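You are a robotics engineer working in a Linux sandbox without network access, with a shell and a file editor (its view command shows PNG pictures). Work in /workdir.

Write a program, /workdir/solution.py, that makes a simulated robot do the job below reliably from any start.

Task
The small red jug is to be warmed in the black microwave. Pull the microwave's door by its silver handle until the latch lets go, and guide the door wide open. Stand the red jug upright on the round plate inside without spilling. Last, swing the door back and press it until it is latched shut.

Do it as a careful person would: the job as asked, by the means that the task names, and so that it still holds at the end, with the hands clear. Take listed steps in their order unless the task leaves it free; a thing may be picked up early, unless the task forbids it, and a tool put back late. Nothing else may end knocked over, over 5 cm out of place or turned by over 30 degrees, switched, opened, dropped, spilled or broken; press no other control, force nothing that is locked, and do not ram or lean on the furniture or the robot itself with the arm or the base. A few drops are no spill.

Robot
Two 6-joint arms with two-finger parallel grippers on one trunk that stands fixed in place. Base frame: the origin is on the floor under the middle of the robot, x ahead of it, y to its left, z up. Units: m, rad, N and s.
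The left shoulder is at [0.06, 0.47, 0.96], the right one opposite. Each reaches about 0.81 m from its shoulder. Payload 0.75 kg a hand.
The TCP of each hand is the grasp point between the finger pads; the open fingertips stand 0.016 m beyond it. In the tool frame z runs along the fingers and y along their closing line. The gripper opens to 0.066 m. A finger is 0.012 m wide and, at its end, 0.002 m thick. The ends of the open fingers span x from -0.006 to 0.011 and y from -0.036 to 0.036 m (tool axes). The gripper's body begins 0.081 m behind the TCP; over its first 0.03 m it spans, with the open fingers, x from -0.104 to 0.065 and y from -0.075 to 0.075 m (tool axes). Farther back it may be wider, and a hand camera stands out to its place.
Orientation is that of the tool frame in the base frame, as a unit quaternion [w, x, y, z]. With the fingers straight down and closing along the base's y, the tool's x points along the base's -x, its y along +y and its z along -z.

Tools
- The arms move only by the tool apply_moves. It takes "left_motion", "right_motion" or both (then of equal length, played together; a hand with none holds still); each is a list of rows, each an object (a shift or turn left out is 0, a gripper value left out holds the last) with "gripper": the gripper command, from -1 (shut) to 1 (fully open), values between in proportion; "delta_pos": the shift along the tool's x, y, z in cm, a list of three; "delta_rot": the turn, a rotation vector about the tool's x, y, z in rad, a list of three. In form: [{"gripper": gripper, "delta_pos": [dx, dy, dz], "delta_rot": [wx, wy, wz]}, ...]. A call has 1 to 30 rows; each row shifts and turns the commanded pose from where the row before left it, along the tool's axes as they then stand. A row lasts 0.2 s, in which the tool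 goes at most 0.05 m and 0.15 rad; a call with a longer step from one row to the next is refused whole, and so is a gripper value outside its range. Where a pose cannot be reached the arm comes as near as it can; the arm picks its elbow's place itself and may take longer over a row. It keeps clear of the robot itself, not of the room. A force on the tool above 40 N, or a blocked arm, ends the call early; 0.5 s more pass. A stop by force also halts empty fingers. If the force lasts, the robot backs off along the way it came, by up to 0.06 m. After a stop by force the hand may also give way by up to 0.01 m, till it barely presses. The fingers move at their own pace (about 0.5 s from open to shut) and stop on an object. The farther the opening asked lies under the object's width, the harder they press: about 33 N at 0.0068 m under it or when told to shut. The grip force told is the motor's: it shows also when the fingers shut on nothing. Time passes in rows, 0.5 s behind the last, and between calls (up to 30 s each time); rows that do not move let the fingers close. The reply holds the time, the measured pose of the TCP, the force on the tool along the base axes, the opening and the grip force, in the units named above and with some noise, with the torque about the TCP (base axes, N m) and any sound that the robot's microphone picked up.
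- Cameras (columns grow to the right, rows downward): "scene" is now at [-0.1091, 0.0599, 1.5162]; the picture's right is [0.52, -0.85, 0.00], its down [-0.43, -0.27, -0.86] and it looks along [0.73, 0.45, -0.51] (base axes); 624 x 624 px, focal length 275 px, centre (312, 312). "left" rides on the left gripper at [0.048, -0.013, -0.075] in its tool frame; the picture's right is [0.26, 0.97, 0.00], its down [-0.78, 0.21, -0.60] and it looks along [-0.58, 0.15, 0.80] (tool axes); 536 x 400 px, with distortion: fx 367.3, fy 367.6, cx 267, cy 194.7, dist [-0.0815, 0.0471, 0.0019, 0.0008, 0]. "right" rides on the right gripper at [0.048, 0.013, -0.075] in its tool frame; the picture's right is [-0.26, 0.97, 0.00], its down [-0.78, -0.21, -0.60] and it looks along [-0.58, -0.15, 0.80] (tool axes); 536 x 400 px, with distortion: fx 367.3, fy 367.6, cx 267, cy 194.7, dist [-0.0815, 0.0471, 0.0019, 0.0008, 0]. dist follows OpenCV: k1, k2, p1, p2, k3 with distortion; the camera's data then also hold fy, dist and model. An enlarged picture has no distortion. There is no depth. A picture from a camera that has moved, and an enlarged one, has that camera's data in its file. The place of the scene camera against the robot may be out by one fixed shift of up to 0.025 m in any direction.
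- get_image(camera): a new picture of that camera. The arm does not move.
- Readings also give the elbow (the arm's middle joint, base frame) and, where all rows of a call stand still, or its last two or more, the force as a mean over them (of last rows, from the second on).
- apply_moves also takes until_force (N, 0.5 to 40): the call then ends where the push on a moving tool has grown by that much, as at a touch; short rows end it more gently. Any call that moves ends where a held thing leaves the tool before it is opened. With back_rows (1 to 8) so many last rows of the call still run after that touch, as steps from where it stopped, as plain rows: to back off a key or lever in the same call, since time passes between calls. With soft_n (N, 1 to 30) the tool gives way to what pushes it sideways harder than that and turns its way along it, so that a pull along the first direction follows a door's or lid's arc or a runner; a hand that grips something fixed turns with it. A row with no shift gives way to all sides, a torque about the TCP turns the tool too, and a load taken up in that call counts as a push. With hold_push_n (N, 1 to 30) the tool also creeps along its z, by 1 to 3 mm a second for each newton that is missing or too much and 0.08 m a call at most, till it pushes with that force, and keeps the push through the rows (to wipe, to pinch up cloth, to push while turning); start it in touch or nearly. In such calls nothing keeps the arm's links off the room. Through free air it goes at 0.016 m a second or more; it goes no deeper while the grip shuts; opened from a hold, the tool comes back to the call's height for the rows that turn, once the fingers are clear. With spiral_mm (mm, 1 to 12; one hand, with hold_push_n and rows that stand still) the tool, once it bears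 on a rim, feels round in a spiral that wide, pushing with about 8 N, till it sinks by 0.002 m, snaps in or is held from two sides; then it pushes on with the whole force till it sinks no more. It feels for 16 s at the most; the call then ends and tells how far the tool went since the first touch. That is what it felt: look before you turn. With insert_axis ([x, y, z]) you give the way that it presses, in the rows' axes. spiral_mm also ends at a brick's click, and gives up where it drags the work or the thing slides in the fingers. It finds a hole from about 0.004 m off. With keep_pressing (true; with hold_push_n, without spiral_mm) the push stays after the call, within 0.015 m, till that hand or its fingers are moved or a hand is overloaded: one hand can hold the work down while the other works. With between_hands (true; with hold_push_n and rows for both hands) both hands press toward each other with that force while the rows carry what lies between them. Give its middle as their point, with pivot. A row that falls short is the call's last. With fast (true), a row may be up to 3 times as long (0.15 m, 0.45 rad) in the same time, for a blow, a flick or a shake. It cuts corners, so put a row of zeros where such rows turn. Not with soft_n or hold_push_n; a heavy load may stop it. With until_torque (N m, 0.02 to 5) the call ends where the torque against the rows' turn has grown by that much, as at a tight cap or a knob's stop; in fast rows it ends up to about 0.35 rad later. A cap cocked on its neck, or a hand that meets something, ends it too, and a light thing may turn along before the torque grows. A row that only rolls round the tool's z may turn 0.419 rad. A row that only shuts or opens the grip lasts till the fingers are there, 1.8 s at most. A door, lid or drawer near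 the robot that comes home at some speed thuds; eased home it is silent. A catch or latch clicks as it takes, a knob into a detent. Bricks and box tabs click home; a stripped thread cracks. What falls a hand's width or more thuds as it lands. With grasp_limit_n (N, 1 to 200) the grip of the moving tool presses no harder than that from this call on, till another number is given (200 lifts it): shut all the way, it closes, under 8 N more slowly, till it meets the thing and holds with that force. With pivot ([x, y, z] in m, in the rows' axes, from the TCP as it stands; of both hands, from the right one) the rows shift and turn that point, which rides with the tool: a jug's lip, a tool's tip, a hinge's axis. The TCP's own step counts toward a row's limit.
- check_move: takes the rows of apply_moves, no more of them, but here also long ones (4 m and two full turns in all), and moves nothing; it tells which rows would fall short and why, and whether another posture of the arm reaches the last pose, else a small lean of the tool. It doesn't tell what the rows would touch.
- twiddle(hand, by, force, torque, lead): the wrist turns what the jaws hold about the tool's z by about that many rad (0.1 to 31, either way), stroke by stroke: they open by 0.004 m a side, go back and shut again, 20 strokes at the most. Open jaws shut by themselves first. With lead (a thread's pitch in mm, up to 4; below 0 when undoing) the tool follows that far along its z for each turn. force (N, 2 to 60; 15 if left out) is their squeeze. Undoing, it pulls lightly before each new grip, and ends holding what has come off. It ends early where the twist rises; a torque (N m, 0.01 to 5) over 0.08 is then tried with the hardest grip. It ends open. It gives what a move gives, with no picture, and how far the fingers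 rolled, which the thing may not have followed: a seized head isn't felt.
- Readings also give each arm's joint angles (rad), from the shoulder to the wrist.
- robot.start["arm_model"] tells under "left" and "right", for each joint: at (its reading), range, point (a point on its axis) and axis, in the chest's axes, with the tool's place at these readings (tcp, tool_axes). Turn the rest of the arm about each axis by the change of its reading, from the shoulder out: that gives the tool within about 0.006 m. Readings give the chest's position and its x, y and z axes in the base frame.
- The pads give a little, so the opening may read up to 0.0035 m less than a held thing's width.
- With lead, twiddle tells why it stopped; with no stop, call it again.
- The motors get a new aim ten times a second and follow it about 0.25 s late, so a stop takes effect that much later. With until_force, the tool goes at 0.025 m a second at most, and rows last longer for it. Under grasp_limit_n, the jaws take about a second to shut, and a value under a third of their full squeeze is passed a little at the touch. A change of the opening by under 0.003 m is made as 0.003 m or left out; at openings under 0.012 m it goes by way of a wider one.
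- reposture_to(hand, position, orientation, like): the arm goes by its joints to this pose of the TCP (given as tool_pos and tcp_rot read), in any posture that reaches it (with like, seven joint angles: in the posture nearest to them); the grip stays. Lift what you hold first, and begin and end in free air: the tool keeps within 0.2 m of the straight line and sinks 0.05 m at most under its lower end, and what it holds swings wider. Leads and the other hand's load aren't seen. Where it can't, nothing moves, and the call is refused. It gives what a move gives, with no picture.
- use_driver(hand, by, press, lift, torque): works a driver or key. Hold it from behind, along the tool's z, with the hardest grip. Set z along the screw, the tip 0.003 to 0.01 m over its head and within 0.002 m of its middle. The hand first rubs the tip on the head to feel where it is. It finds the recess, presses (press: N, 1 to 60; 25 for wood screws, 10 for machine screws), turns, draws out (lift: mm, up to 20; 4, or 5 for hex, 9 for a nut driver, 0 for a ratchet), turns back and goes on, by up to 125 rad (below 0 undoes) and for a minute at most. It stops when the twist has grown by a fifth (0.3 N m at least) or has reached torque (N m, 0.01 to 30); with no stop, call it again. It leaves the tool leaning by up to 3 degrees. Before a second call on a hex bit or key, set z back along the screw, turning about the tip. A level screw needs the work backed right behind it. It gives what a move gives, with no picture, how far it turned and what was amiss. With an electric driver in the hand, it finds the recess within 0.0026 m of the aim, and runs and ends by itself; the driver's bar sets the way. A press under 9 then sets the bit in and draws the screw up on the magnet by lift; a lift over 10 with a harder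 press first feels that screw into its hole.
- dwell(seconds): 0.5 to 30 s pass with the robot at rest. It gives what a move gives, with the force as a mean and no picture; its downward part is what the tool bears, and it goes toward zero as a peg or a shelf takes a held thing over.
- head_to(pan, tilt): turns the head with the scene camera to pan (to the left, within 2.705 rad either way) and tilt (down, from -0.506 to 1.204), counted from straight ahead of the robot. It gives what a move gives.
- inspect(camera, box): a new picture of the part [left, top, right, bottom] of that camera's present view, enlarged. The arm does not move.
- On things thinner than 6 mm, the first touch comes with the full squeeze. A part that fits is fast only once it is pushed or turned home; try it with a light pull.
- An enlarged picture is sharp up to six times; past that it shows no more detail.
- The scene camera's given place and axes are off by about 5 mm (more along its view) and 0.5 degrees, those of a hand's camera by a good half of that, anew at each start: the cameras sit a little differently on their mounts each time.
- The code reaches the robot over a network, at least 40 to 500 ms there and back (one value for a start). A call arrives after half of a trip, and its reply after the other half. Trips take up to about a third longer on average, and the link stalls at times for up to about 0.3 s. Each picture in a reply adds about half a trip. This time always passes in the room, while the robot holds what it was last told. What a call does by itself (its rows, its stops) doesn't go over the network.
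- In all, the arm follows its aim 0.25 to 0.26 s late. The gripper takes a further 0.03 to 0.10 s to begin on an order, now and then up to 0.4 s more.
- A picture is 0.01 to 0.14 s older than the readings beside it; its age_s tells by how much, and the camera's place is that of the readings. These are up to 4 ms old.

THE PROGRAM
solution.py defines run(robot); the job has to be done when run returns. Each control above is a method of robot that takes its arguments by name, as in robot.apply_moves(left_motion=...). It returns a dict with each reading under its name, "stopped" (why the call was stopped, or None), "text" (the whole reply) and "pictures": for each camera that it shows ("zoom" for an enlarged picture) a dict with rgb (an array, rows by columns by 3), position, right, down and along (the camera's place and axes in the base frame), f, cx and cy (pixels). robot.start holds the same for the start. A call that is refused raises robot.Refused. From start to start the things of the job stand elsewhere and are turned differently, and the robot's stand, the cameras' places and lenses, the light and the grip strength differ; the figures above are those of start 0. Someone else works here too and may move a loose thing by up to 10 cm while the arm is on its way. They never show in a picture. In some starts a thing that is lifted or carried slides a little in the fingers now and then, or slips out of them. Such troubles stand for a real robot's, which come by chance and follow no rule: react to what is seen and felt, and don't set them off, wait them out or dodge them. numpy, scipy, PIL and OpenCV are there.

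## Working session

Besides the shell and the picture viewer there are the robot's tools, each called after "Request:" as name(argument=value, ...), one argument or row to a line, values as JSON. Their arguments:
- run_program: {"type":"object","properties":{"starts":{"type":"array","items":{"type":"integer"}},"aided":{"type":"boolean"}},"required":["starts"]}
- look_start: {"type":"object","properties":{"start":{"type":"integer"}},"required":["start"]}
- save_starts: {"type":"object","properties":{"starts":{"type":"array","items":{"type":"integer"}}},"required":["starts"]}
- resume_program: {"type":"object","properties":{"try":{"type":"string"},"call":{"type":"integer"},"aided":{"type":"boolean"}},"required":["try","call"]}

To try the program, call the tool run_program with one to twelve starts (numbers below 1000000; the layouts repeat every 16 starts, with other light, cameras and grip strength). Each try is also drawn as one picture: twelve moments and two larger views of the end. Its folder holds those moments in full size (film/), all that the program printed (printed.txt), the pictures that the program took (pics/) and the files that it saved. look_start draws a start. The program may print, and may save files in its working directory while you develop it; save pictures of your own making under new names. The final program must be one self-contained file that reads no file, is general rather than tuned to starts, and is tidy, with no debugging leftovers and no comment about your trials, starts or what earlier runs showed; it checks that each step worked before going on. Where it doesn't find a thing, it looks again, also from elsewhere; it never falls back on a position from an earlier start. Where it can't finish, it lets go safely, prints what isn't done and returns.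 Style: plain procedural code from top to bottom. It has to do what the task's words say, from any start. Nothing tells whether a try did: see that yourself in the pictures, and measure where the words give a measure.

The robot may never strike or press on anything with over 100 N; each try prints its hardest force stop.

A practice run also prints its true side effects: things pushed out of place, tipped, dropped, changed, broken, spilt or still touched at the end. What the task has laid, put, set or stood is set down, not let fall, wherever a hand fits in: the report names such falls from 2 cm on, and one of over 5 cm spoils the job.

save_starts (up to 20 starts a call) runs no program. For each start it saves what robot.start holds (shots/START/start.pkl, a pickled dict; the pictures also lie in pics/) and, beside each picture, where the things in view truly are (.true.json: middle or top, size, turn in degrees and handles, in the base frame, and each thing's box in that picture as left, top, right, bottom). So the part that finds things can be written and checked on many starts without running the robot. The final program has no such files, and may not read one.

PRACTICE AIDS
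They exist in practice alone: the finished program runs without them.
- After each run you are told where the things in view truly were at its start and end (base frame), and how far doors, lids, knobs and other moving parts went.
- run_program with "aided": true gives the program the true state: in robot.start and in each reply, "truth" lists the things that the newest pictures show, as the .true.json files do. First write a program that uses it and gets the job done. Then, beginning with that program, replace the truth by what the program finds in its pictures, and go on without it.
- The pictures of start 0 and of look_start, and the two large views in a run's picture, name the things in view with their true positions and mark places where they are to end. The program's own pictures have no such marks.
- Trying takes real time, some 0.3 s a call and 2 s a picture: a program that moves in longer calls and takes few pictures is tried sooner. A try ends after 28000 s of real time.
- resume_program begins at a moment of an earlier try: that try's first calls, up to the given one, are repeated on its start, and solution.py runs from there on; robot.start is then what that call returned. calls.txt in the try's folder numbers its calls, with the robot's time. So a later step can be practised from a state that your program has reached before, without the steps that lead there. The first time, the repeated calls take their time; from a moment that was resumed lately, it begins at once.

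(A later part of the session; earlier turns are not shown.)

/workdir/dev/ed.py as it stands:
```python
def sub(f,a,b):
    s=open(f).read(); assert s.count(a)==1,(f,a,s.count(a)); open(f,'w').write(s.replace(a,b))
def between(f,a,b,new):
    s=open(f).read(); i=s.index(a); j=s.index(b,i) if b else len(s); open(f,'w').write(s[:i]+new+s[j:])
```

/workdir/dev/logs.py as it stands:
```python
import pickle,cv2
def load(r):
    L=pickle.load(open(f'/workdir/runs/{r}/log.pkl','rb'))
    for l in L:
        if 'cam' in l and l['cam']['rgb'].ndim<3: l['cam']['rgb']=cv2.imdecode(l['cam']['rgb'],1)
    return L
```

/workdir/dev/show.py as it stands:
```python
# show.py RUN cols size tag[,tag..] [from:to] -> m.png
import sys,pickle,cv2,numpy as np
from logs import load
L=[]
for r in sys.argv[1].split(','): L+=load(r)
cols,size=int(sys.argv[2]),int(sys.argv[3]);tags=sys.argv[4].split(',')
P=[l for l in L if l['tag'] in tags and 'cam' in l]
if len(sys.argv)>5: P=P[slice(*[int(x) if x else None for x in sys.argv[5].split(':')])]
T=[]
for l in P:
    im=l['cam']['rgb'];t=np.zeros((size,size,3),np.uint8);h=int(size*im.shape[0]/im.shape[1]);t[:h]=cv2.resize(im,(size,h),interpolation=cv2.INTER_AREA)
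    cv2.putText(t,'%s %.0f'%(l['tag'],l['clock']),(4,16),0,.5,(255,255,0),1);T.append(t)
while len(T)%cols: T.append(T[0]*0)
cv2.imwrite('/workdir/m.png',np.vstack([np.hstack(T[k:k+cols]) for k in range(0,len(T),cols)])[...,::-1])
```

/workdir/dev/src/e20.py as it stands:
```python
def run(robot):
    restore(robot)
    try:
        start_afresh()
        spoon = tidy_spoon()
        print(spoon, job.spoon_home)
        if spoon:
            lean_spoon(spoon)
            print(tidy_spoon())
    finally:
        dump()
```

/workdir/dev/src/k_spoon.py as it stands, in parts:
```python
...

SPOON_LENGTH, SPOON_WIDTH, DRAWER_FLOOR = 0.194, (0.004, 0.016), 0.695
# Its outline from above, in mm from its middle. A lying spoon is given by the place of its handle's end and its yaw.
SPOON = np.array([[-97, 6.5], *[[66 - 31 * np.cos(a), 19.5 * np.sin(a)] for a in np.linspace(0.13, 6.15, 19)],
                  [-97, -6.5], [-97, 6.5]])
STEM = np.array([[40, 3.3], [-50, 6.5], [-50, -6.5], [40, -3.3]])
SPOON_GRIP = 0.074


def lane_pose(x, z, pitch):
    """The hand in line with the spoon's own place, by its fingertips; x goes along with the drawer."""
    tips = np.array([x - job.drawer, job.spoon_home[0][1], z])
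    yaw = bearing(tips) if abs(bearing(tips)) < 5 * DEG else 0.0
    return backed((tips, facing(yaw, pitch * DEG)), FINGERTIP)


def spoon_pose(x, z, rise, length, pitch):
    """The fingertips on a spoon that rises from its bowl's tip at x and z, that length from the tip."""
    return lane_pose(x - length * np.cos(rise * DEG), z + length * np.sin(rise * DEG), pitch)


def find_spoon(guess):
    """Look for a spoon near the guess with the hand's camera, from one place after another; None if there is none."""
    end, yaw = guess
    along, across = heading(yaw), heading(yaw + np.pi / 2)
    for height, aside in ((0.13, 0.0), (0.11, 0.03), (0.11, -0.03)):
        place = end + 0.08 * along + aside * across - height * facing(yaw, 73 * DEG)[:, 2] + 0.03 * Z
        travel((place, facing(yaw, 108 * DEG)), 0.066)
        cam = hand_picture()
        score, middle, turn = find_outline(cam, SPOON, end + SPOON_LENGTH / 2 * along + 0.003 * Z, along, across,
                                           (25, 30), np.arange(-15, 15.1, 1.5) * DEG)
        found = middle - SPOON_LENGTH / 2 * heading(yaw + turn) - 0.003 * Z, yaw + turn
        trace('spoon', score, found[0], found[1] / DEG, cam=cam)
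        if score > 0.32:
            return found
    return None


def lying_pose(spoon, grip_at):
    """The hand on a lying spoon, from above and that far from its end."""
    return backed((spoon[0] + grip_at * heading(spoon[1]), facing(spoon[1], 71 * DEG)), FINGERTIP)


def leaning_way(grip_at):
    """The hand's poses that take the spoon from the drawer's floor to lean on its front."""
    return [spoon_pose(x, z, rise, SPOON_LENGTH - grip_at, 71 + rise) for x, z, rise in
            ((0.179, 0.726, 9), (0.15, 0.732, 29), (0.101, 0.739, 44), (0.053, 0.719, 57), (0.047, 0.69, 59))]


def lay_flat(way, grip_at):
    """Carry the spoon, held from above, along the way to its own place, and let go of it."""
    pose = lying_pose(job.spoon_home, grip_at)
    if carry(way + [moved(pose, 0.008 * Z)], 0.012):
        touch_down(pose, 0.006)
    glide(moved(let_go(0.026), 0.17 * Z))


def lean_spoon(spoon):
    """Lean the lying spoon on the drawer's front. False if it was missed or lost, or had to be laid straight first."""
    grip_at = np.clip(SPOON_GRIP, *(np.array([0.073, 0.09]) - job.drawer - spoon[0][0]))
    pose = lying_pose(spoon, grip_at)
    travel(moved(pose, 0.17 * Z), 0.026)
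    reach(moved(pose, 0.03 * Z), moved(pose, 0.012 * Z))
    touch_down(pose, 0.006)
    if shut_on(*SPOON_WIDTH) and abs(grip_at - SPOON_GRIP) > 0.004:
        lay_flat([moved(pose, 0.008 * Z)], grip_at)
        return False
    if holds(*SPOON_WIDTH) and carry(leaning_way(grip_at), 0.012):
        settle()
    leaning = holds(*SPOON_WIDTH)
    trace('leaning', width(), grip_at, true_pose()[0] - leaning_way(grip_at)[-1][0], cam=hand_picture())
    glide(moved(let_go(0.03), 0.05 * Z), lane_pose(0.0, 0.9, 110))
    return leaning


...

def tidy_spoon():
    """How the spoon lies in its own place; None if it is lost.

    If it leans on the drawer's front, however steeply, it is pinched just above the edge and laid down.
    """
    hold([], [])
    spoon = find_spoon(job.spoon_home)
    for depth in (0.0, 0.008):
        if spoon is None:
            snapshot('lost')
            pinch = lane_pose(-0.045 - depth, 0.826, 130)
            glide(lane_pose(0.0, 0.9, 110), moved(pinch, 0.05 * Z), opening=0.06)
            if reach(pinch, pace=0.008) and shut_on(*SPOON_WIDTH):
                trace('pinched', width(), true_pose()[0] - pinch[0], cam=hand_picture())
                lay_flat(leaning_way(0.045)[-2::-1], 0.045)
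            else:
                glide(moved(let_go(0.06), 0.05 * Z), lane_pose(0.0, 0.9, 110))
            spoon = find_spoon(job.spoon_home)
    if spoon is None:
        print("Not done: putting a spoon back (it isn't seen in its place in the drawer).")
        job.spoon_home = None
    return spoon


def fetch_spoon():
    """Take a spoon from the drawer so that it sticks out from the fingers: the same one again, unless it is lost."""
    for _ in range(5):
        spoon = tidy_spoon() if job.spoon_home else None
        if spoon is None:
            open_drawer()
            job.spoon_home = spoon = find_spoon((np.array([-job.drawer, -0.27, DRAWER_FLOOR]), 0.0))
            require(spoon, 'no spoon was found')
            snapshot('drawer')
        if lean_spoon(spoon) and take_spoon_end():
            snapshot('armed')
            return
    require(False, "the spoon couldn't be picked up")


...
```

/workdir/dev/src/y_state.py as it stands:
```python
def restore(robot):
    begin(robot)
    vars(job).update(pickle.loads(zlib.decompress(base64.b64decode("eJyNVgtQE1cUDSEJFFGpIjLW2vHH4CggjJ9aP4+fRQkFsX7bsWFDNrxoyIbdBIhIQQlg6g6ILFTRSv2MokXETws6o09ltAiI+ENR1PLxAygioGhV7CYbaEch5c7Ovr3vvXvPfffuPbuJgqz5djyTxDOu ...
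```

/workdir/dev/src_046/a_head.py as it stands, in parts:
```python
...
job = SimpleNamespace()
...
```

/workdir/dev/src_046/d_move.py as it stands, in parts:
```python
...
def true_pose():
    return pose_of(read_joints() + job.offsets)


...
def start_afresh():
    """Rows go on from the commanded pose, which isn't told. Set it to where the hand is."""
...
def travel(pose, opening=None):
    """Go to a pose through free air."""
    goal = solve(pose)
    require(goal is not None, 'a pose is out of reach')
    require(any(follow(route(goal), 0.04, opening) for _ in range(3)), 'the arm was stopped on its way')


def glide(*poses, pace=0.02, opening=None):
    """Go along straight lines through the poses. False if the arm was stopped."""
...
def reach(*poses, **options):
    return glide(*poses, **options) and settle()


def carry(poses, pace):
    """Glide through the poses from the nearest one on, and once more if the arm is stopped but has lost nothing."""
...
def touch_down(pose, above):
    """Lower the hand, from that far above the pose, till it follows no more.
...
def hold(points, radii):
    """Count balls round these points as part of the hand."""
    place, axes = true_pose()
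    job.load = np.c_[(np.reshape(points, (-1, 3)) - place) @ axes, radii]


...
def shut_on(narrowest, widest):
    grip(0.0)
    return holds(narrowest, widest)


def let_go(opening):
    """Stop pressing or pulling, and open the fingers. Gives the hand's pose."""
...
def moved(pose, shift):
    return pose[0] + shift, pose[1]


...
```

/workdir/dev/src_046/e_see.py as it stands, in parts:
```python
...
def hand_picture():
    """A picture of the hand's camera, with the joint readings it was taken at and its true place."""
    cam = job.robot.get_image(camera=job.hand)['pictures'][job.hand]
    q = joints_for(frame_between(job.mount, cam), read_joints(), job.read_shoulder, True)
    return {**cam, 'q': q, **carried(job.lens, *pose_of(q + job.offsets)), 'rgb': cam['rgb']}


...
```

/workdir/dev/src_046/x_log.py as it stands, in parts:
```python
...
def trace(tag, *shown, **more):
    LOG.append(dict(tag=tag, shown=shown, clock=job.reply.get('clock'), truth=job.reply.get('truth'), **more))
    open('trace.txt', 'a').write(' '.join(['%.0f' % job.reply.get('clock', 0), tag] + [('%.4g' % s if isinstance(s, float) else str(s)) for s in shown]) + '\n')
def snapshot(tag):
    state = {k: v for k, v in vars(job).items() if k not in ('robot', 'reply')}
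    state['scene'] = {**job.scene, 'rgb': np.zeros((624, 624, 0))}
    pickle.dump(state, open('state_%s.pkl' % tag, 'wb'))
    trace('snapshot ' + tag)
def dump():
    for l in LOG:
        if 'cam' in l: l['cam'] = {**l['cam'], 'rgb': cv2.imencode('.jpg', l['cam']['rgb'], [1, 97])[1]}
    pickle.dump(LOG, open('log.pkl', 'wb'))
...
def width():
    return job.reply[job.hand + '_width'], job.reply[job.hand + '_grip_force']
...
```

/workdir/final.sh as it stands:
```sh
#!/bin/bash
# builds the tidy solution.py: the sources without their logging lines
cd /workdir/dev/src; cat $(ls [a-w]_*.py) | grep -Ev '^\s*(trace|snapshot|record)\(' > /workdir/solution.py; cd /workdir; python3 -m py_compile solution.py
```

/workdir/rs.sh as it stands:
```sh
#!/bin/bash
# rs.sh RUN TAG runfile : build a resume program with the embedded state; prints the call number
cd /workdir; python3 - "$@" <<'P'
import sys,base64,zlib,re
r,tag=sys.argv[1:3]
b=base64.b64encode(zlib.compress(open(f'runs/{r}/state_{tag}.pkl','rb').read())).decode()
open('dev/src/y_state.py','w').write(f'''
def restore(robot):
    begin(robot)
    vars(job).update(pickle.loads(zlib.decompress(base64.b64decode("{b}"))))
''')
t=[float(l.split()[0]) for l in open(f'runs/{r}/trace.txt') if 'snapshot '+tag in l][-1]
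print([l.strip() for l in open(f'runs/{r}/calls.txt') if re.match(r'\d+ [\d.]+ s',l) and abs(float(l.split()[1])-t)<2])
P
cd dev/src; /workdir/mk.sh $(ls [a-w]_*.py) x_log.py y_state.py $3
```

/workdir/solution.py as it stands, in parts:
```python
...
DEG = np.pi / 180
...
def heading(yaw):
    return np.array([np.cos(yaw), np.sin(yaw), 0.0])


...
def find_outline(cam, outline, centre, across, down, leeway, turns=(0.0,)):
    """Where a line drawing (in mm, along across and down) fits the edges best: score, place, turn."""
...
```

View /workdir/m.png

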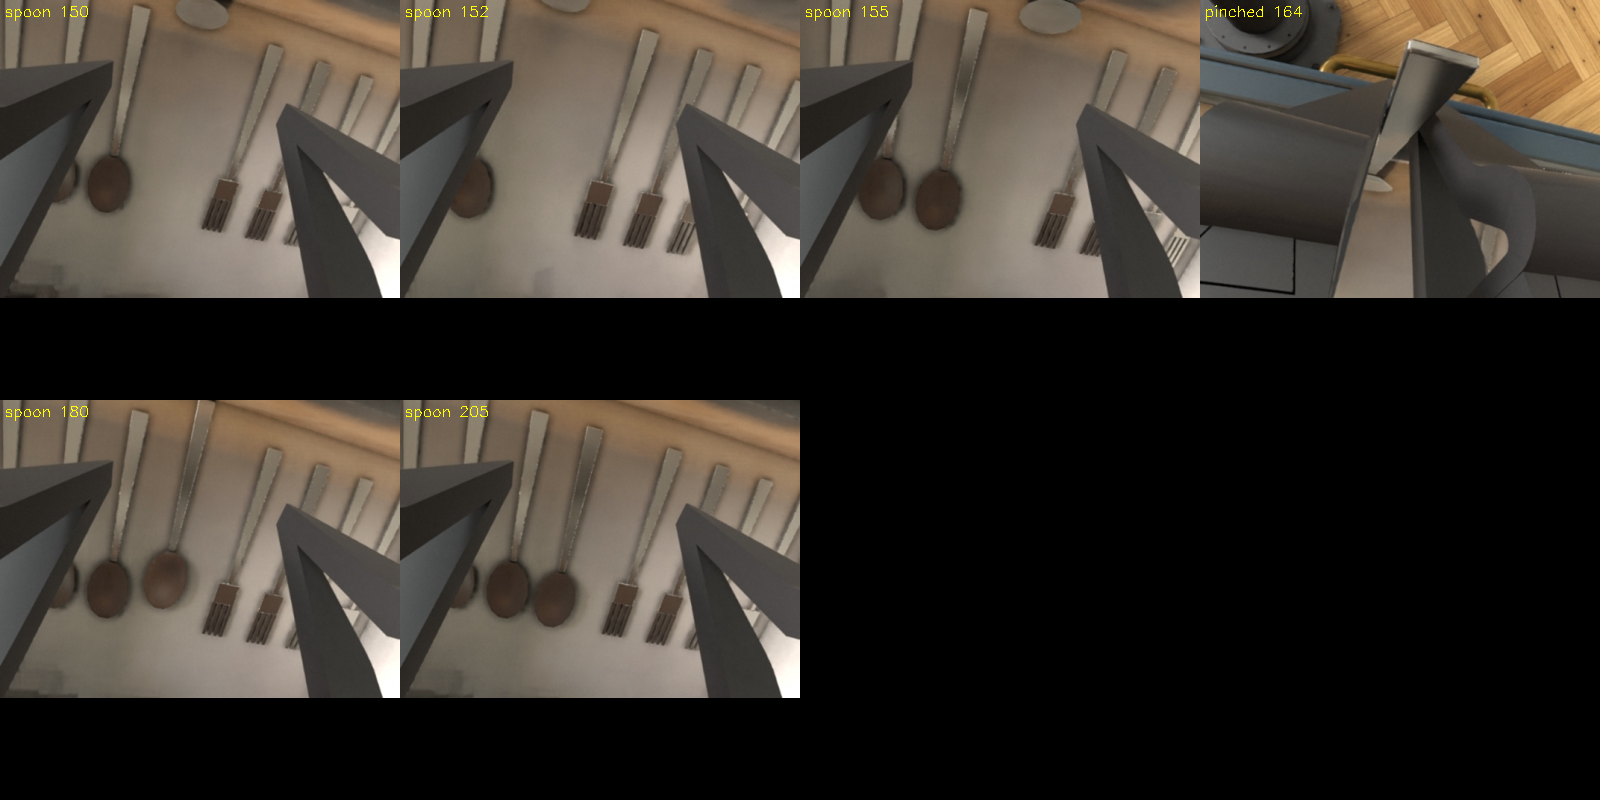

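```bash
cd /workdir/dev/src; PYTHONPATH=.. python3 - <<'E'
from ed import *
between('k_spoon.py','def lay_flat(','def lean_spoon','''def lay_flat(way, pose):
    """Carry the spoon, held from above, along the way to the pose on the drawer's floor, and let go of it."""
    if carry(way + [moved(pose, 0.008 * Z)], 0.012):
        touch_down(pose, 0.006)
    glide(moved(let_go(0.026), 0.17 * Z))


''')
sub('k_spoon.py','lay_flat([moved(pose, 0.008 * Z)], grip_at)','lay_flat([moved(pose, 0.008 * Z)], lying_pose(job.spoon_home, grip_at))')
sub('k_spoon.py','''                lay_flat(leaning_way(0.045)[-2::-1], 0.045)
''','''                way = (-0.028, 0.844, 128), (0.0, 0.845, 112), (0.03, 0.82, 95), (0.05, 0.785, 80), (0.052, 0.745, 82)
                lay_flat([lane_pose(*stop) for stop in way], lane_pose(0.055, DRAWER_FLOOR, 85))
''')
E
cd /workdir; ./rs.sh 049_start153 lost e20.py
```

```text
['88 148.2 s apply_moves', '89 148.3 s get_image']
```

Request:
resume_program(
  try="049_start153",
  call=89,
  aided=true,
)

```text
start 153: the program ran to its end; ended at 245 s after 70 calls; force stops 1, the hardest at 40 N; side effects: best spoon was pushed out of place; sideboard drawer1 was changed; picture: runs/051_start153/film.png
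truly, at the start (base frame, m): microwave door middle [0.646, 0.436, 1.011], turned to 0.0 degrees (shut 0.0, open 100.0); starter culture jug middle [0.84, 0.246, 1.183], turned -146.0 degrees; microwave plate top [0.826, 0.428, 0.912], turned -90.0 degrees
truly, at the end (base frame, m): microwave door middle [0.445, 0.616, 1.011], turned to 92.0 degrees (shut 0.0, open 100.0); starter culture jug middle [0.84, 0.246, 1.183], turned -146.0 degrees; microwave plate top [0.826, 0.428, 0.912], turned -90.0 degrees; spoon middle [0.448, 0.37, 0.744], turned -1.0 degrees; first sideboard drawer middle [0.51, 0.39, 0.721], slid to 0.2389 (shut 0.0, open 0.32); spoon middle [0.49, 0.326, 0.698], turned 0.0 degrees; spoon middle [0.49, 0.276, 0.698], turned -1.0 degrees; fork middle [0.49, 0.441, 0.696], turned -1.0 degrees; spoon middle [0.492, 0.229, 0.698], turned 1.0 degrees; fork middle [0.492, 0.49, 0.696], turned 0.0 degrees; microwave stop button middle [0.63, 0.214, 0.909], slid to -0.0 (shut 0.0, open 0.002); fork middle [0.491, 0.537, 0.696], turned 0.0 degrees; microwave start button middle [0.63, 0.17, 0.909], slid to -0.0 (shut 0.0, open 0.002); fork middle [0.491, 0.584, 0.696], turned -1.0 degrees; microwave time dial middle [0.621, 0.192, 1.017], turned to -0.0 degrees (shut 0.0, open 330.0); microwave turntable middle [0.826, 0.428, 0.908], turned to 0.0 degrees (shut 0.0, open 90.0)
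truly, parts that move: microwave door turns from 0 (shut) to 100 (open) degrees: 0 at the start, 0 to 92 on the way, 92 at the end; first sideboard drawer slides from 0 (shut) to 320 (open) mm: 238.9 at the start, 238.9 to 238.9 on the way, 238.9 at the end; microwave stop button slides from 0 (shut) to 2 (open) mm: -0 at the start, -0 to -0 on the way, -0 at the end; microwave start button slides from 0 (shut) to 2 (open) mm: -0 at the start, -0 to -0 on the way, -0 at the end; microwave time dial turns from 0 (shut) to 330 (open) degrees: -0 at the start, -0 to -0 on the way, -0 at the end; microwave turntable turns from 0 (shut) to 90 (open) degrees: 0 at the start, 0 to 0 on the way, 0 at the end; first sideboard door turns from 0 (shut) to 92 (open) degrees: 0 at the start, 0 to 0 on the way, 0 at the end
(array([-0.2293, -0.2493,  0.695 ]), np.float64(0.0)) (array([-0.2376, -0.2501,  0.695 ]), np.float64(0.026179938779914945))
Not done: putting a spoon back (it isn't seen in its place in the drawer).
None
```

```bash
cd /workdir; cut -c1-170 runs/051_start153/trace.txt | grep -vE "route|settle"; python3 dev/show.py 051_start153 5 320 spoon,leaning,pinched 2>&1 | tail -3
```

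```text
149 afresh None (0.0658, 0.1) [-0.0007  0.005   0.0002  0.001  -0.0006  0.001 ]
150 spoon 0.16948631 [-0.2327 -0.2557  0.695 ] -13.5
152 spoon 0.15773338 [-0.258  -0.2831  0.695 ] 3
155 spoon 0.14045392 [-0.2376 -0.3006  0.695 ] 16.5
155 snapshot lost
162 pinched (0.0076, 32.9) [-0.0009  0.001  -0.0005]
172 down 3 [-0.3481  0.4761  4.839 ] [-9.9, 2.8, 8.0]
173 down 0 [-0.0135  0.313   1.3362] [-9.2, 2.0, 8.4]
174 down -3 [ 0.3015  0.3795 -0.3645] [-11.5, 1.7, 13.0]
175 down -6 [ 0.4022  0.383  -0.4644] [-14.0, 4.2, 19.8]
180 spoon 0.38361973 [-0.2293 -0.2493  0.695 ] 0
188 down 3 [0.8006 1.3241 2.282 ] [-7.1, 3.8, 8.1]
189 down 0 [2.0776 1.0179 2.1476] [-7.9, 2.4, 12.7]
190 down -3 [2.6378 0.7809 2.0653] [-15.0, 5.8, 18.4]
190 cut stopped in row 1 (left hand): the force on the tool passed its limit at 40 N (the readings are from after the stop); the commanded pose is now the measured one ['
191 afresh None (0.0087, 33.1) [ 0.0006 -0.0003  0.0007 -0.0005 -0.0008  0.003 ]
196 cut stopped in row 18 (left hand): the held thing left the tool; the commanded pose is now the measured one ['stops so far: 1, the hardest at 40 N', 'stopped in row 1
197 afresh None (0.0, 22.3) [ 0.001   0.0027  0.0011 -0.001   0.      0.0016]
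197 leaning (0.0, 22.3) 0.074 [ 0.0542 -0.0012 -0.0119]
202 spoon 0.2699995 [-0.2509 -0.245   0.695 ] -3
204 spoon 0.305923 [-0.2393 -0.2602  0.695 ] 3
207 spoon 0.2848637 [-0.251 -0.23   0.695] -9
207 snapshot lost
220 spoon 0.26659834 [-0.2523 -0.2451  0.695 ] -3
222 spoon 0.3019586 [-0.2389 -0.2599  0.695 ] 3
225 spoon 0.27617413 [-0.254  -0.2292  0.695 ] -9
225 snapshot lost
240 spoon 0.20355256 [-0.23   -0.2535  0.695 ] -13.5
242 spoon 0.31542125 [-0.2396 -0.2601  0.695 ] 3
245 spoon 0.2726441 [-0.2533 -0.2292  0.695 ] -9
```

View /workdir/m.png

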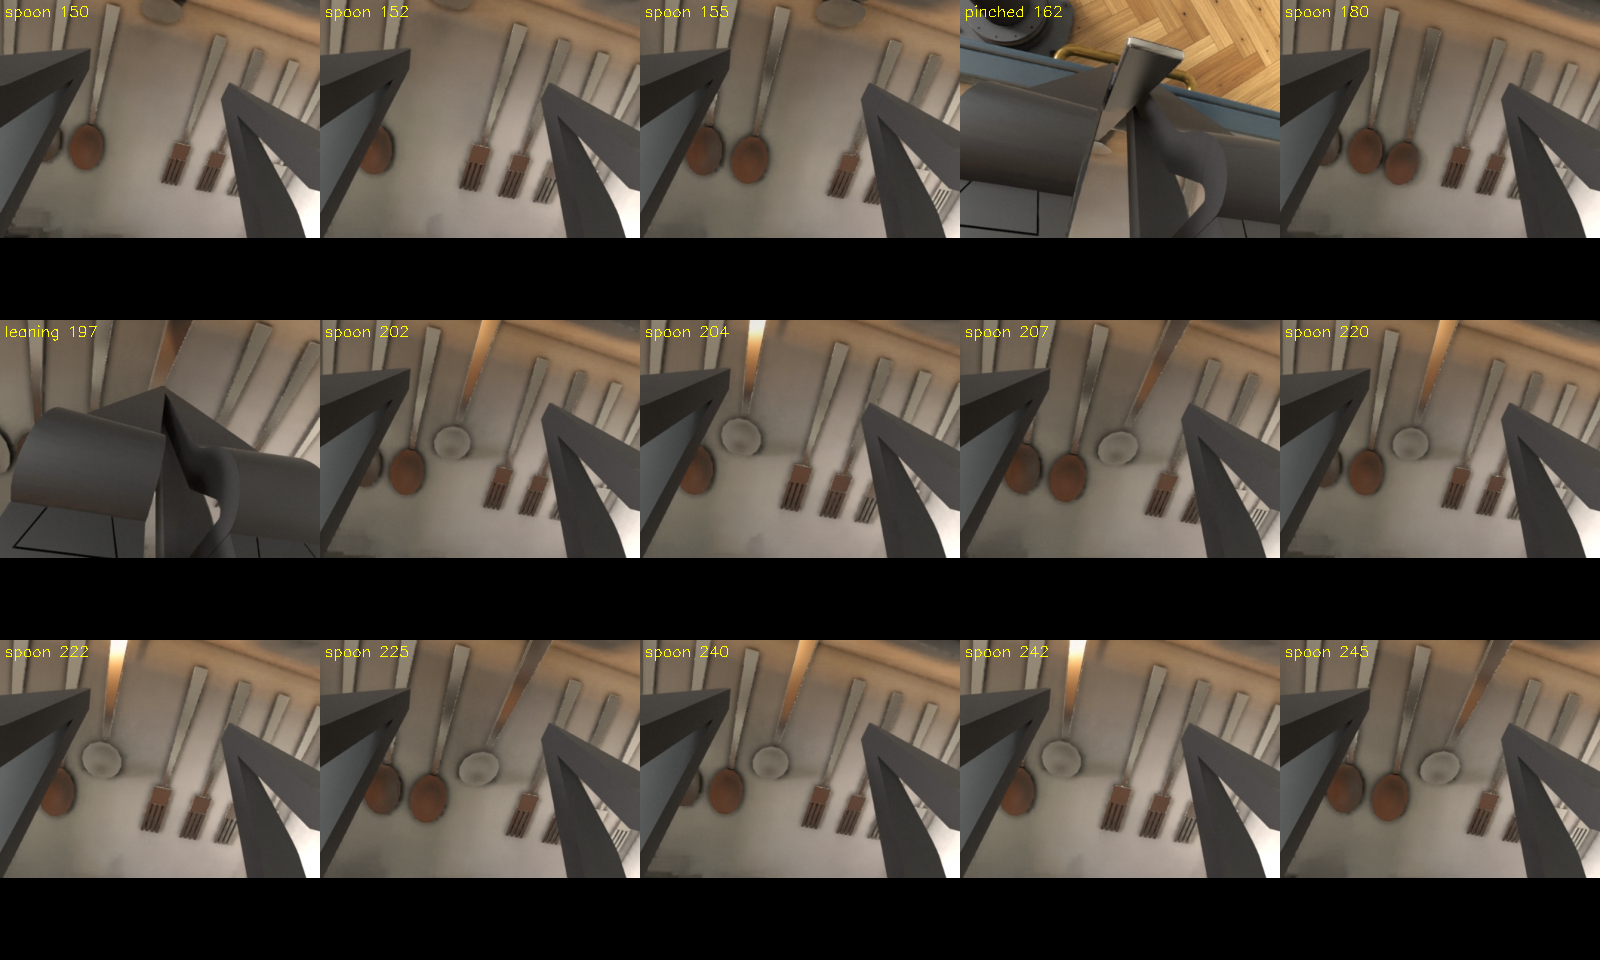

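```bash
cd /workdir; for f in runs/04[1-9]_*/trace.txt; do grep -B1 -E "^[0-9]+ cut" $f | grep -v '^--' | paste - - 2>/dev/null | awk -v f=$(basename $(dirname $f)) '{print f, $0}' | sed -E 's/\(the readings.*//; s/; the commanded.*//; s/\[[^]]*\]//g' | cut -c1-170; done | grep -v "153 4[0-9][0-9]" | tail -40
cd dev/src; PYTHONPATH=.. python3 - <<'E'
from ed import *
between('k_spoon.py','def tidy_spoon():','def fetch_spoon','''def tidy_spoon():
    """How the spoon lies in its own place; None if it is lost. If it leans on the drawer's front, it is laid down."""
    hold([], [])
    spoon = find_spoon(job.spoon_home)
    for rescue in RESCUES * 2:
        if spoon is not None:
            break
        snapshot('lost')
        pinch, *way, rest = (lane_pose(*stop) for stop in rescue)
        glide(lane_pose(0.0, 0.9, 110), moved(pinch, 0.05 * Z), opening=0.05)
        if reach(pinch, pace=0.008) and shut_on(*SPOON_WIDTH):
            trace('pinched', width(), true_pose()[0] - pinch[0], cam=hand_picture())
            lay_flat(way, rest)
            spoon = find_spoon(job.spoon_home)
        else:
            glide(moved(let_go(0.05), 0.05 * Z), lane_pose(0.0, 0.9, 110))
    if spoon is None:
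        print("Not done: putting a spoon back (it isn't seen in its place in the drawer).")
        job.spoon_home = None
    return spoon


''')
sub('k_spoon.py','''SPOON_GRIP = 0.074
''','''SPOON_GRIP = 0.074
# A spoon may lean over the edge of the drawer's front, or be propped high or low against its inside. For each,
# the fingertips' x, z and pitch from where it is pinched to where it is laid down.
RESCUES = (((-0.046, 0.826, 130), (-0.028, 0.844, 128), (0.0, 0.845, 112), (0.03, 0.82, 95), (0.05, 0.785, 80),
            (0.052, 0.745, 82), (0.055, DRAWER_FLOOR, 85)),
           ((0.055, 0.724, 90), (0.075, 0.735, 82), (0.097, 0.725, 71), (0.097, DRAWER_FLOOR, 71)),
           ((0.055, 0.7, 88), (0.07, 0.71, 80), (0.085, DRAWER_FLOOR, 71)))
''')
E
cd /workdir; ./rs.sh 051_start153 lost e20.py; grep -E " 2(07|25)\.[0-9] s" runs/051_start153/calls.txt
```

```text
041_start108 264 down 0  	265 cut stopped in row 1 (left hand): the force on the tool passed its limit at 40 N 
041_start81        ]))]	319 cut None  30  
041_start85 143 at end 	147 cut stopped in row 10 (left hand): the held thing left the tool
041_start85 268 lane (0.0114, 33.0) 	276 cut stopped in row 30 (left hand): the held thing left the tool
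041_start88 60 handle 0 (0.0115, 30.2) 	61 cut stopped in row 4 (left hand): the force on the tool passed its limit at 40 N 
041_start88 71 handle 0.2178 (0.0115, 30.1) 	73 cut stopped in row 6 (left hand): the force on the tool passed its limit at 40 N 
041_start88 83 handle 0.2646 (0.0115, 29.6) 	85 cut stopped in row 5 (left hand): the force on the tool passed its limit at 40 N 
041_start94 169 lane (0.012, 33.3) 	172 cut stopped in row 10 (left hand): the force on the tool passed its limit at 40 N 
042_start106 367 snapshot placed	368 cut None  14  
042_start111 124 mouth (0.046, 29.1) 	129 cut stopped in row 20 (right hand): the force on the tool passed its limit at 40 N 
042_start121 194 ahead 	198 cut stopped in row 11 (left hand): the held thing left the tool
042_start140 47 handle 0 (0.0117, 31.3) 	48 cut stopped in row 6 (left hand): the force on the tool passed its limit at 40 N 
042_start140 123 down -3  	127 cut stopped in row 11 (left hand): the held thing left the tool
042_start140 430 handle 91.91 (0.0117, 31.7) 	442 cut stopped in row 14 (left hand): the force on the tool passed its limit at 40 N 
042_start83 88 on pull (0.0069, 23.9) 	90 cut stopped in row 4 (left hand): the force on the tool passed its limit at 40 N 
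042_start83 91 afresh None (0.0069, 23.9) 	93 cut stopped in row 6 (left hand): the force on the tool passed its limit at 40 N 
042_start86 340 pushed -0.005   	342 cut stopped in row 1 (left hand): the force on the tool passed its limit at 40 N 
042_start87        ]))]	266 cut stopped in row 4 (left hand): the force on the tool passed its limit at 40 N 
046_start130 161 lane (0.0104, 29.6) 	173 cut stopped in row 22 (left hand): the held thing left the tool
046_start134 193 down 0  	195 cut stopped in row 1 (left hand): the force on the tool passed its limit at 40 N 
046_start135 115 down -3  	119 cut stopped in row 11 (left hand): the held thing left the tool
046_start135 136 down -3  	136 cut stopped in row 1 (left hand): the force on the tool passed its limit at 40 N 
046_start135 350 pushed 0   	351 cut stopped in row 1 (left hand): the force on the tool passed its limit at 43 N 
046_start153 371 pushed -0.005   	372 cut stopped in row 1 (left hand): the force on the tool passed its limit at 40 N 
046_start156 373 pushed -0.01   heard: click	377 cut None  30  
046_start169 375 pushed -0.005   	376 cut stopped in row 1 (left hand): the force on the tool passed its limit at 40 N 
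049_start130 324 pushed -0.01   	325 cut stopped in row 1 (left hand): the force on the tool passed its limit at 44 N 
049_start153 137 end held (0.012, 33.3)	140 cut stopped in row 9 (left hand): the held thing left the tool
['144 224.9 s apply_moves', '145 225.0 s get_image']
133 207.0 s get_image
145 225.0 s get_image
```

Request:
resume_program(
  try="051_start153",
  call=145,
  aided=true,
)

```text
start 153: the program ran to its end; ended at 251 s after 20 calls; force stops 0; side effects: sideboard drawer1 was changed; picture: runs/052_start153/film.png
truly, at the start (base frame, m): microwave door middle [0.646, 0.436, 1.011], turned to 0.0 degrees (shut 0.0, open 100.0); starter culture jug middle [0.84, 0.246, 1.183], turned -146.0 degrees; microwave plate top [0.826, 0.428, 0.912], turned -90.0 degrees
truly, at the end (base frame, m): microwave door middle [0.445, 0.616, 1.011], turned to 92.0 degrees (shut 0.0, open 100.0); starter culture jug middle [0.84, 0.246, 1.183], turned -146.0 degrees; microwave plate top [0.826, 0.428, 0.912], turned -90.0 degrees; first sideboard drawer middle [0.51, 0.39, 0.721], slid to 0.2389 (shut 0.0, open 0.32); spoon middle [0.491, 0.372, 0.698], turned 0.0 degrees; spoon middle [0.491, 0.326, 0.698], turned 0.0 degrees; fork middle [0.49, 0.441, 0.696], turned -1.0 degrees; spoon middle [0.49, 0.276, 0.698], turned -1.0 degrees; fork middle [0.492, 0.49, 0.696], turned 0.0 degrees; spoon middle [0.492, 0.229, 0.698], turned 1.0 degrees; fork middle [0.491, 0.537, 0.696], turned 0.0 degrees; microwave stop button middle [0.63, 0.214, 0.909], slid to -0.0 (shut 0.0, open 0.002); fork middle [0.491, 0.584, 0.696], turned -1.0 degrees; microwave start button middle [0.63, 0.17, 0.909], slid to -0.0 (shut 0.0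, open 0.002); microwave time dial middle [0.621, 0.192, 1.017], turned to -0.0 degrees (shut 0.0, open 330.0); microwave turntable middle [0.826, 0.428, 0.908], turned to 0.0 degrees (shut 0.0, open 90.0)
truly, parts that move: microwave door turns from 0 (shut) to 100 (open) degrees: 0 at the start, 0 to 92 on the way, 92 at the end; first sideboard drawer slides from 0 (shut) to 320 (open) mm: 238.9 at the start, 238.9 to 238.9 on the way, 238.9 at the end; microwave stop button slides from 0 (shut) to 2 (open) mm: -0 at the start, -0 to -0 on the way, -0 at the end; microwave start button slides from 0 (shut) to 2 (open) mm: -0 at the start, -0 to -0 on the way, -0 at the end; microwave time dial turns from 0 (shut) to 330 (open) degrees: -0 at the start, -0 to -0 on the way, -0 at the end; microwave turntable turns from 0 (shut) to 90 (open) degrees: 0 at the start, 0 to 0 on the way, 0 at the end; first sideboard door turns from 0 (shut) to 92 (open) degrees: 0 at the start, 0 to 0 on the way, 0 at the end
(array([-0.2585, -0.2505,  0.695 ]), np.float64(0.0)) (array([-0.2376, -0.2501,  0.695 ]), np.float64(0.026179938779914945))
(array([-0.2358, -0.2524,  0.695 ]), np.float64(0.026179938779914945))
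```

```bash
cd /workdir; cut -c1-170 runs/052_start153/trace.txt | grep -vE "route|settle"; python3 dev/show.py 052_start153 5 320 spoon,leaning,pinched 2>&1 | tail -3
```

```text
228 afresh None (0.0658, 0.2) [-0.0011  0.0046  0.0025  0.0008 -0.0027  0.0005]
230 spoon 0.42648613 [-0.2585 -0.2505  0.695 ] 0
236 down 3 [ 1.1123 -0.0232  2.766 ] [-7.3, 2.8, 7.9]
237 down 0 [ 2.0753 -1.2647  2.4136] [-12.0, 3.7, 16.5]
238 down -3 [ 3.3501 -1.253   2.0252] [-12.4, 2.7, 18.7]
242 down 3 [ 0.5974 -1.0119  2.1802] [-7.3, 2.8, 8.4]
243 down 0 [ 2.7664 -1.3999  2.074 ] [-7.1, 1.8, 11.1]
244 down -3 [ 4.5763 -1.5142  1.9065] [-10.5, 2.0, 17.2]
251 spoon 0.38483217 [-0.2358 -0.2524  0.695 ] 1.5
```

View /workdir/m.png

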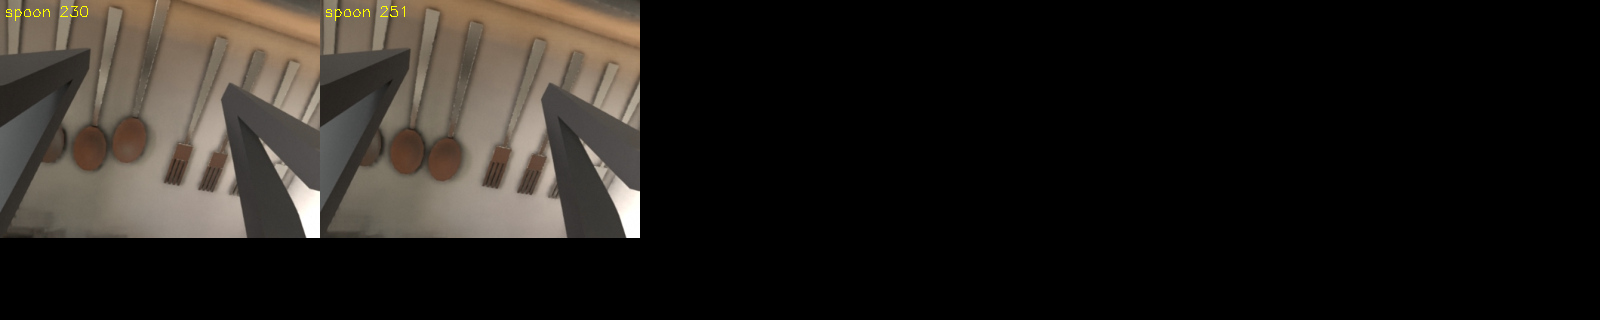

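```bash
cd /workdir/dev/src; cat > e21.py <<'E'
def run(robot):
    restore(robot)
    try:
        start_afresh()
        spoon = tidy_spoon()
        if abs(spoon[0][0] - job.spoon_home[0][0]) > 0.004:
            lean_spoon(spoon)
            spoon = tidy_spoon()
        pose = lying_pose(spoon, SPOON_GRIP)
        travel(moved(pose, 0.17 * Z), 0.026)
        reach(moved(pose, 0.03 * Z), moved(pose, 0.012 * Z))
        touch_down(pose, 0.006)
        shut_on(*SPOON_WIDTH)
        carry(leaning_way(SPOON_GRIP)[:2] + [spoon_pose(0.146, 0.71, 29, 0.12, 100), spoon_pose(0.138, 0.692, 29, 0.12, 100)], 0.012)
        trace('propped', width(), cam=hand_picture())
        glide(moved(let_go(0.03), 0.05 * Z), lane_pose(0.0, 0.9, 110))
        spoon = tidy_spoon()
        print(spoon)
        for _ in range(2):
            if lean_spoon(spoon):
                break
            spoon = tidy_spoon()
        print(tidy_spoon())
    finally:
        dump()
E
cd /workdir; ./rs.sh 051_start153 lost e21.py
```

```text
['144 224.9 s apply_moves', '145 225.0 s get_image']
```

Request:
resume_program(
  try="051_start153",
  call=145,
  aided=true,
)

```text
start 153: the program ran to its end; ended at 395 s after 122 calls; force stops 0; side effects: sideboard drawer1 was changed; picture: runs/053_start153/film.png
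truly, at the start (base frame, m): microwave door middle [0.646, 0.436, 1.011], turned to 0.0 degrees (shut 0.0, open 100.0); starter culture jug middle [0.84, 0.246, 1.183], turned -146.0 degrees; microwave plate top [0.826, 0.428, 0.912], turned -90.0 degrees
truly, at the end (base frame, m): microwave door middle [0.445, 0.616, 1.011], turned to 92.0 degrees (shut 0.0, open 100.0); starter culture jug middle [0.84, 0.246, 1.183], turned -146.0 degrees; microwave plate top [0.826, 0.428, 0.912], turned -90.0 degrees; first sideboard drawer middle [0.51, 0.39, 0.721], slid to 0.2387 (shut 0.0, open 0.32); spoon middle [0.491, 0.326, 0.698], turned 0.0 degrees; fork middle [0.49, 0.441, 0.696], turned -1.0 degrees; spoon middle [0.513, 0.37, 0.698], turned 0.0 degrees; spoon middle [0.49, 0.276, 0.698], turned -1.0 degrees; fork middle [0.492, 0.49, 0.696], turned 0.0 degrees; spoon middle [0.492, 0.229, 0.698], turned 1.0 degrees; fork middle [0.492, 0.537, 0.696], turned 0.0 degrees; microwave stop button middle [0.63, 0.214, 0.909], slid to -0.0 (shut 0.0, open 0.002); fork middle [0.491, 0.584, 0.696], turned -1.0 degrees; microwave start button middle [0.63, 0.17, 0.909], slid to -0.0 (shut 0.0, open 0.002); microwave time dial middle [0.621, 0.192, 1.017], turned to -0.0 degrees (shut 0.0, open 330.0); microwave turntable middle [0.826, 0.428, 0.908], turned to 0.0 degrees (shut 0.0, open 90.0)
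truly, parts that move: microwave door turns from 0 (shut) to 100 (open) degrees: 0 at the start, 0 to 92 on the way, 92 at the end; first sideboard drawer slides from 0 (shut) to 320 (open) mm: 238.9 at the start, 238.7 to 238.9 on the way, 238.7 at the end; microwave stop button slides from 0 (shut) to 2 (open) mm: -0 at the start, -0 to -0 on the way, -0 at the end; microwave start button slides from 0 (shut) to 2 (open) mm: -0 at the start, -0 to -0 on the way, -0 at the end; microwave time dial turns from 0 (shut) to 330 (open) degrees: -0 at the start, -0 to -0 on the way, -0 at the end; microwave turntable turns from 0 (shut) to 90 (open) degrees: 0 at the start, 0 to 0 on the way, 0 at the end; first sideboard door turns from 0 (shut) to 92 (open) degrees: 0 at the start, 0 to 0 on the way, 0 at the end
(array([-0.2478, -0.2411,  0.695 ]), np.float64(-0.05235987755982988))
(array([-0.2132, -0.2503,  0.695 ]), np.float64(0.0))
```

```bash
cd /workdir; cut -c1-170 runs/053_start153/trace.txt | grep -vE "route|settle|down"; python3 dev/show.py 053_start153 6 266 spoon,leaning,pinched,propped 2>&1 | tail -3
```

```text
228 afresh None (0.0658, 0.1) [-0.0007  0.0043  0.0021  0.001  -0.0022  0.0009]
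230 spoon 0.4663365 [-0.2588 -0.2504  0.695 ] 0
252 spoon 0.37759805 [-0.2359 -0.2513  0.695 ] 1.5
270 propped (0.0087, 33.1)
276 spoon 0.24880779 [-0.243  -0.2461  0.695 ] -3
278 spoon 0.28964067 [-0.2431 -0.2603  0.695 ] 3
280 spoon 0.26562622 [-0.2603 -0.2271  0.695 ] -10.5
280 snapshot lost
293 snapshot lost
303 pinched (0.005, 33.3) [-0.001   0.0008  0.001 ]
316 spoon 0.4608293 [-0.2478 -0.2411  0.695 ] -3
337 spoon 0.40152174 [-0.2351 -0.2478  0.695 ] 0
357 leaning (0.0087, 32.8) 0.074 [ 0.0008 -0.0003 -0.0002]
362 spoon 0.16079976 [-0.2375 -0.2984  0.695 ] 15
364 spoon 0.19897614 [-0.2304 -0.2575  0.695 ] -12
367 spoon 0.12759177 [-0.2381 -0.2981  0.695 ] 15
367 snapshot lost
378 pinched (0.0112, 32.9) [ 0.0004 -0.0016  0.0006]
395 spoon 0.37717077 [-0.2132 -0.2503  0.695 ] 0
```

View /workdir/m.png

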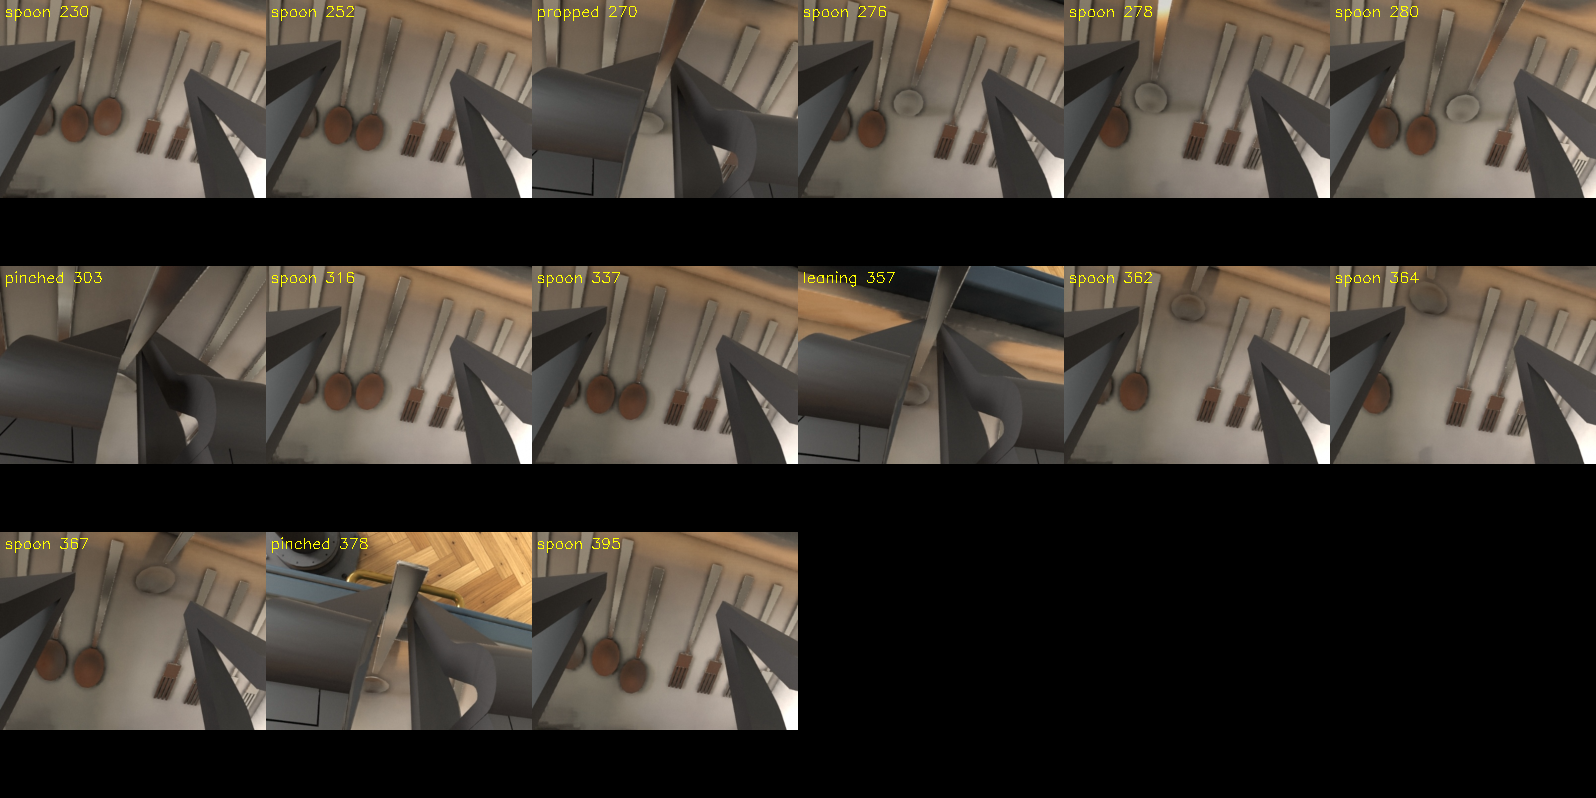

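```bash
cd /workdir/dev/src; PYTHONPATH=.. python3 - <<'E'
from ed import *
sub('k_spoon.py','''        score, middle, turn = find_outline(cam, SPOON, end + SPOON_LENGTH / 2 * along + 0.003 * Z, along, across,
                                           (25, 30), np.arange(-15, 15.1, 1.5) * DEG)
''','''        centre = end + (SPOON_LENGTH / 2 + 0.005) * along + 0.003 * Z
        score, middle, turn = find_outline(cam, SPOON, centre, along, across, (31, 30), np.arange(-15, 15.1, 1.5) * DEG)
''')
sub('k_spoon.py','0.194, (0.004, 0.016), 0.695','0.194, (0.0035, 0.016), 0.695')
E
cd /workdir; ./final.sh; cat > dev/t60.py <<'E'
import sys;sys.path[:0]=['/workdir','/workdir/dev']
import logs
from solution import *
for r in ('051_start153','053_start153','049_start130','049_start85','049_start146'):
    out=[]
    for l in logs.load(r):
        if l['tag']=='spoon':
            end,yaw=np.array([-0.2376,-0.2501,.695]),0.026
            along, across = heading(yaw), heading(yaw + np.pi / 2)
            centre = end + (SPOON_LENGTH / 2 + 0.005) * along + 0.003 * Z
            s,m,t=find_outline(l['cam'], SPOON, centre, along, across, (31, 30), np.arange(-15, 15.1, 1.5) * DEG)
            out.append('%.2f/%.2f'%(l['shown'][0],s))
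    print(r,' '.join(out))
E
python3 dev/t60.py; awk 'length>120' solution.py; wc -l solution.py; grep -nE "trace|snapshot|record|width\(\)" solution.py; python3 -m pyflakes solution.py 2>&1 | head; cp -r dev/src dev/src_054; cp solution.py dev/sol_054.py
```

```text
051_start153 0.17/0.17 0.16/0.22 0.14/0.14 0.38/0.37 0.27/0.26 0.31/0.30 0.28/0.28 0.27/0.20 0.30/0.30 0.28/0.28 0.20/0.21 0.32/0.31 0.27/0.27
053_start153 0.47/0.45 0.38/0.38 0.25/0.24 0.29/0.28 0.27/0.26 0.46/0.44 0.40/0.39 0.16/0.16 0.20/0.20 0.13/0.17 0.38/0.38
049_start130 0.58/0.58 0.46/0.46
049_start85 0.61/0.60 0.52/0.52
049_start146 0.58/0.57 0.46/0.46
1497 solution.py
python3.13: No module named pyflakes
```

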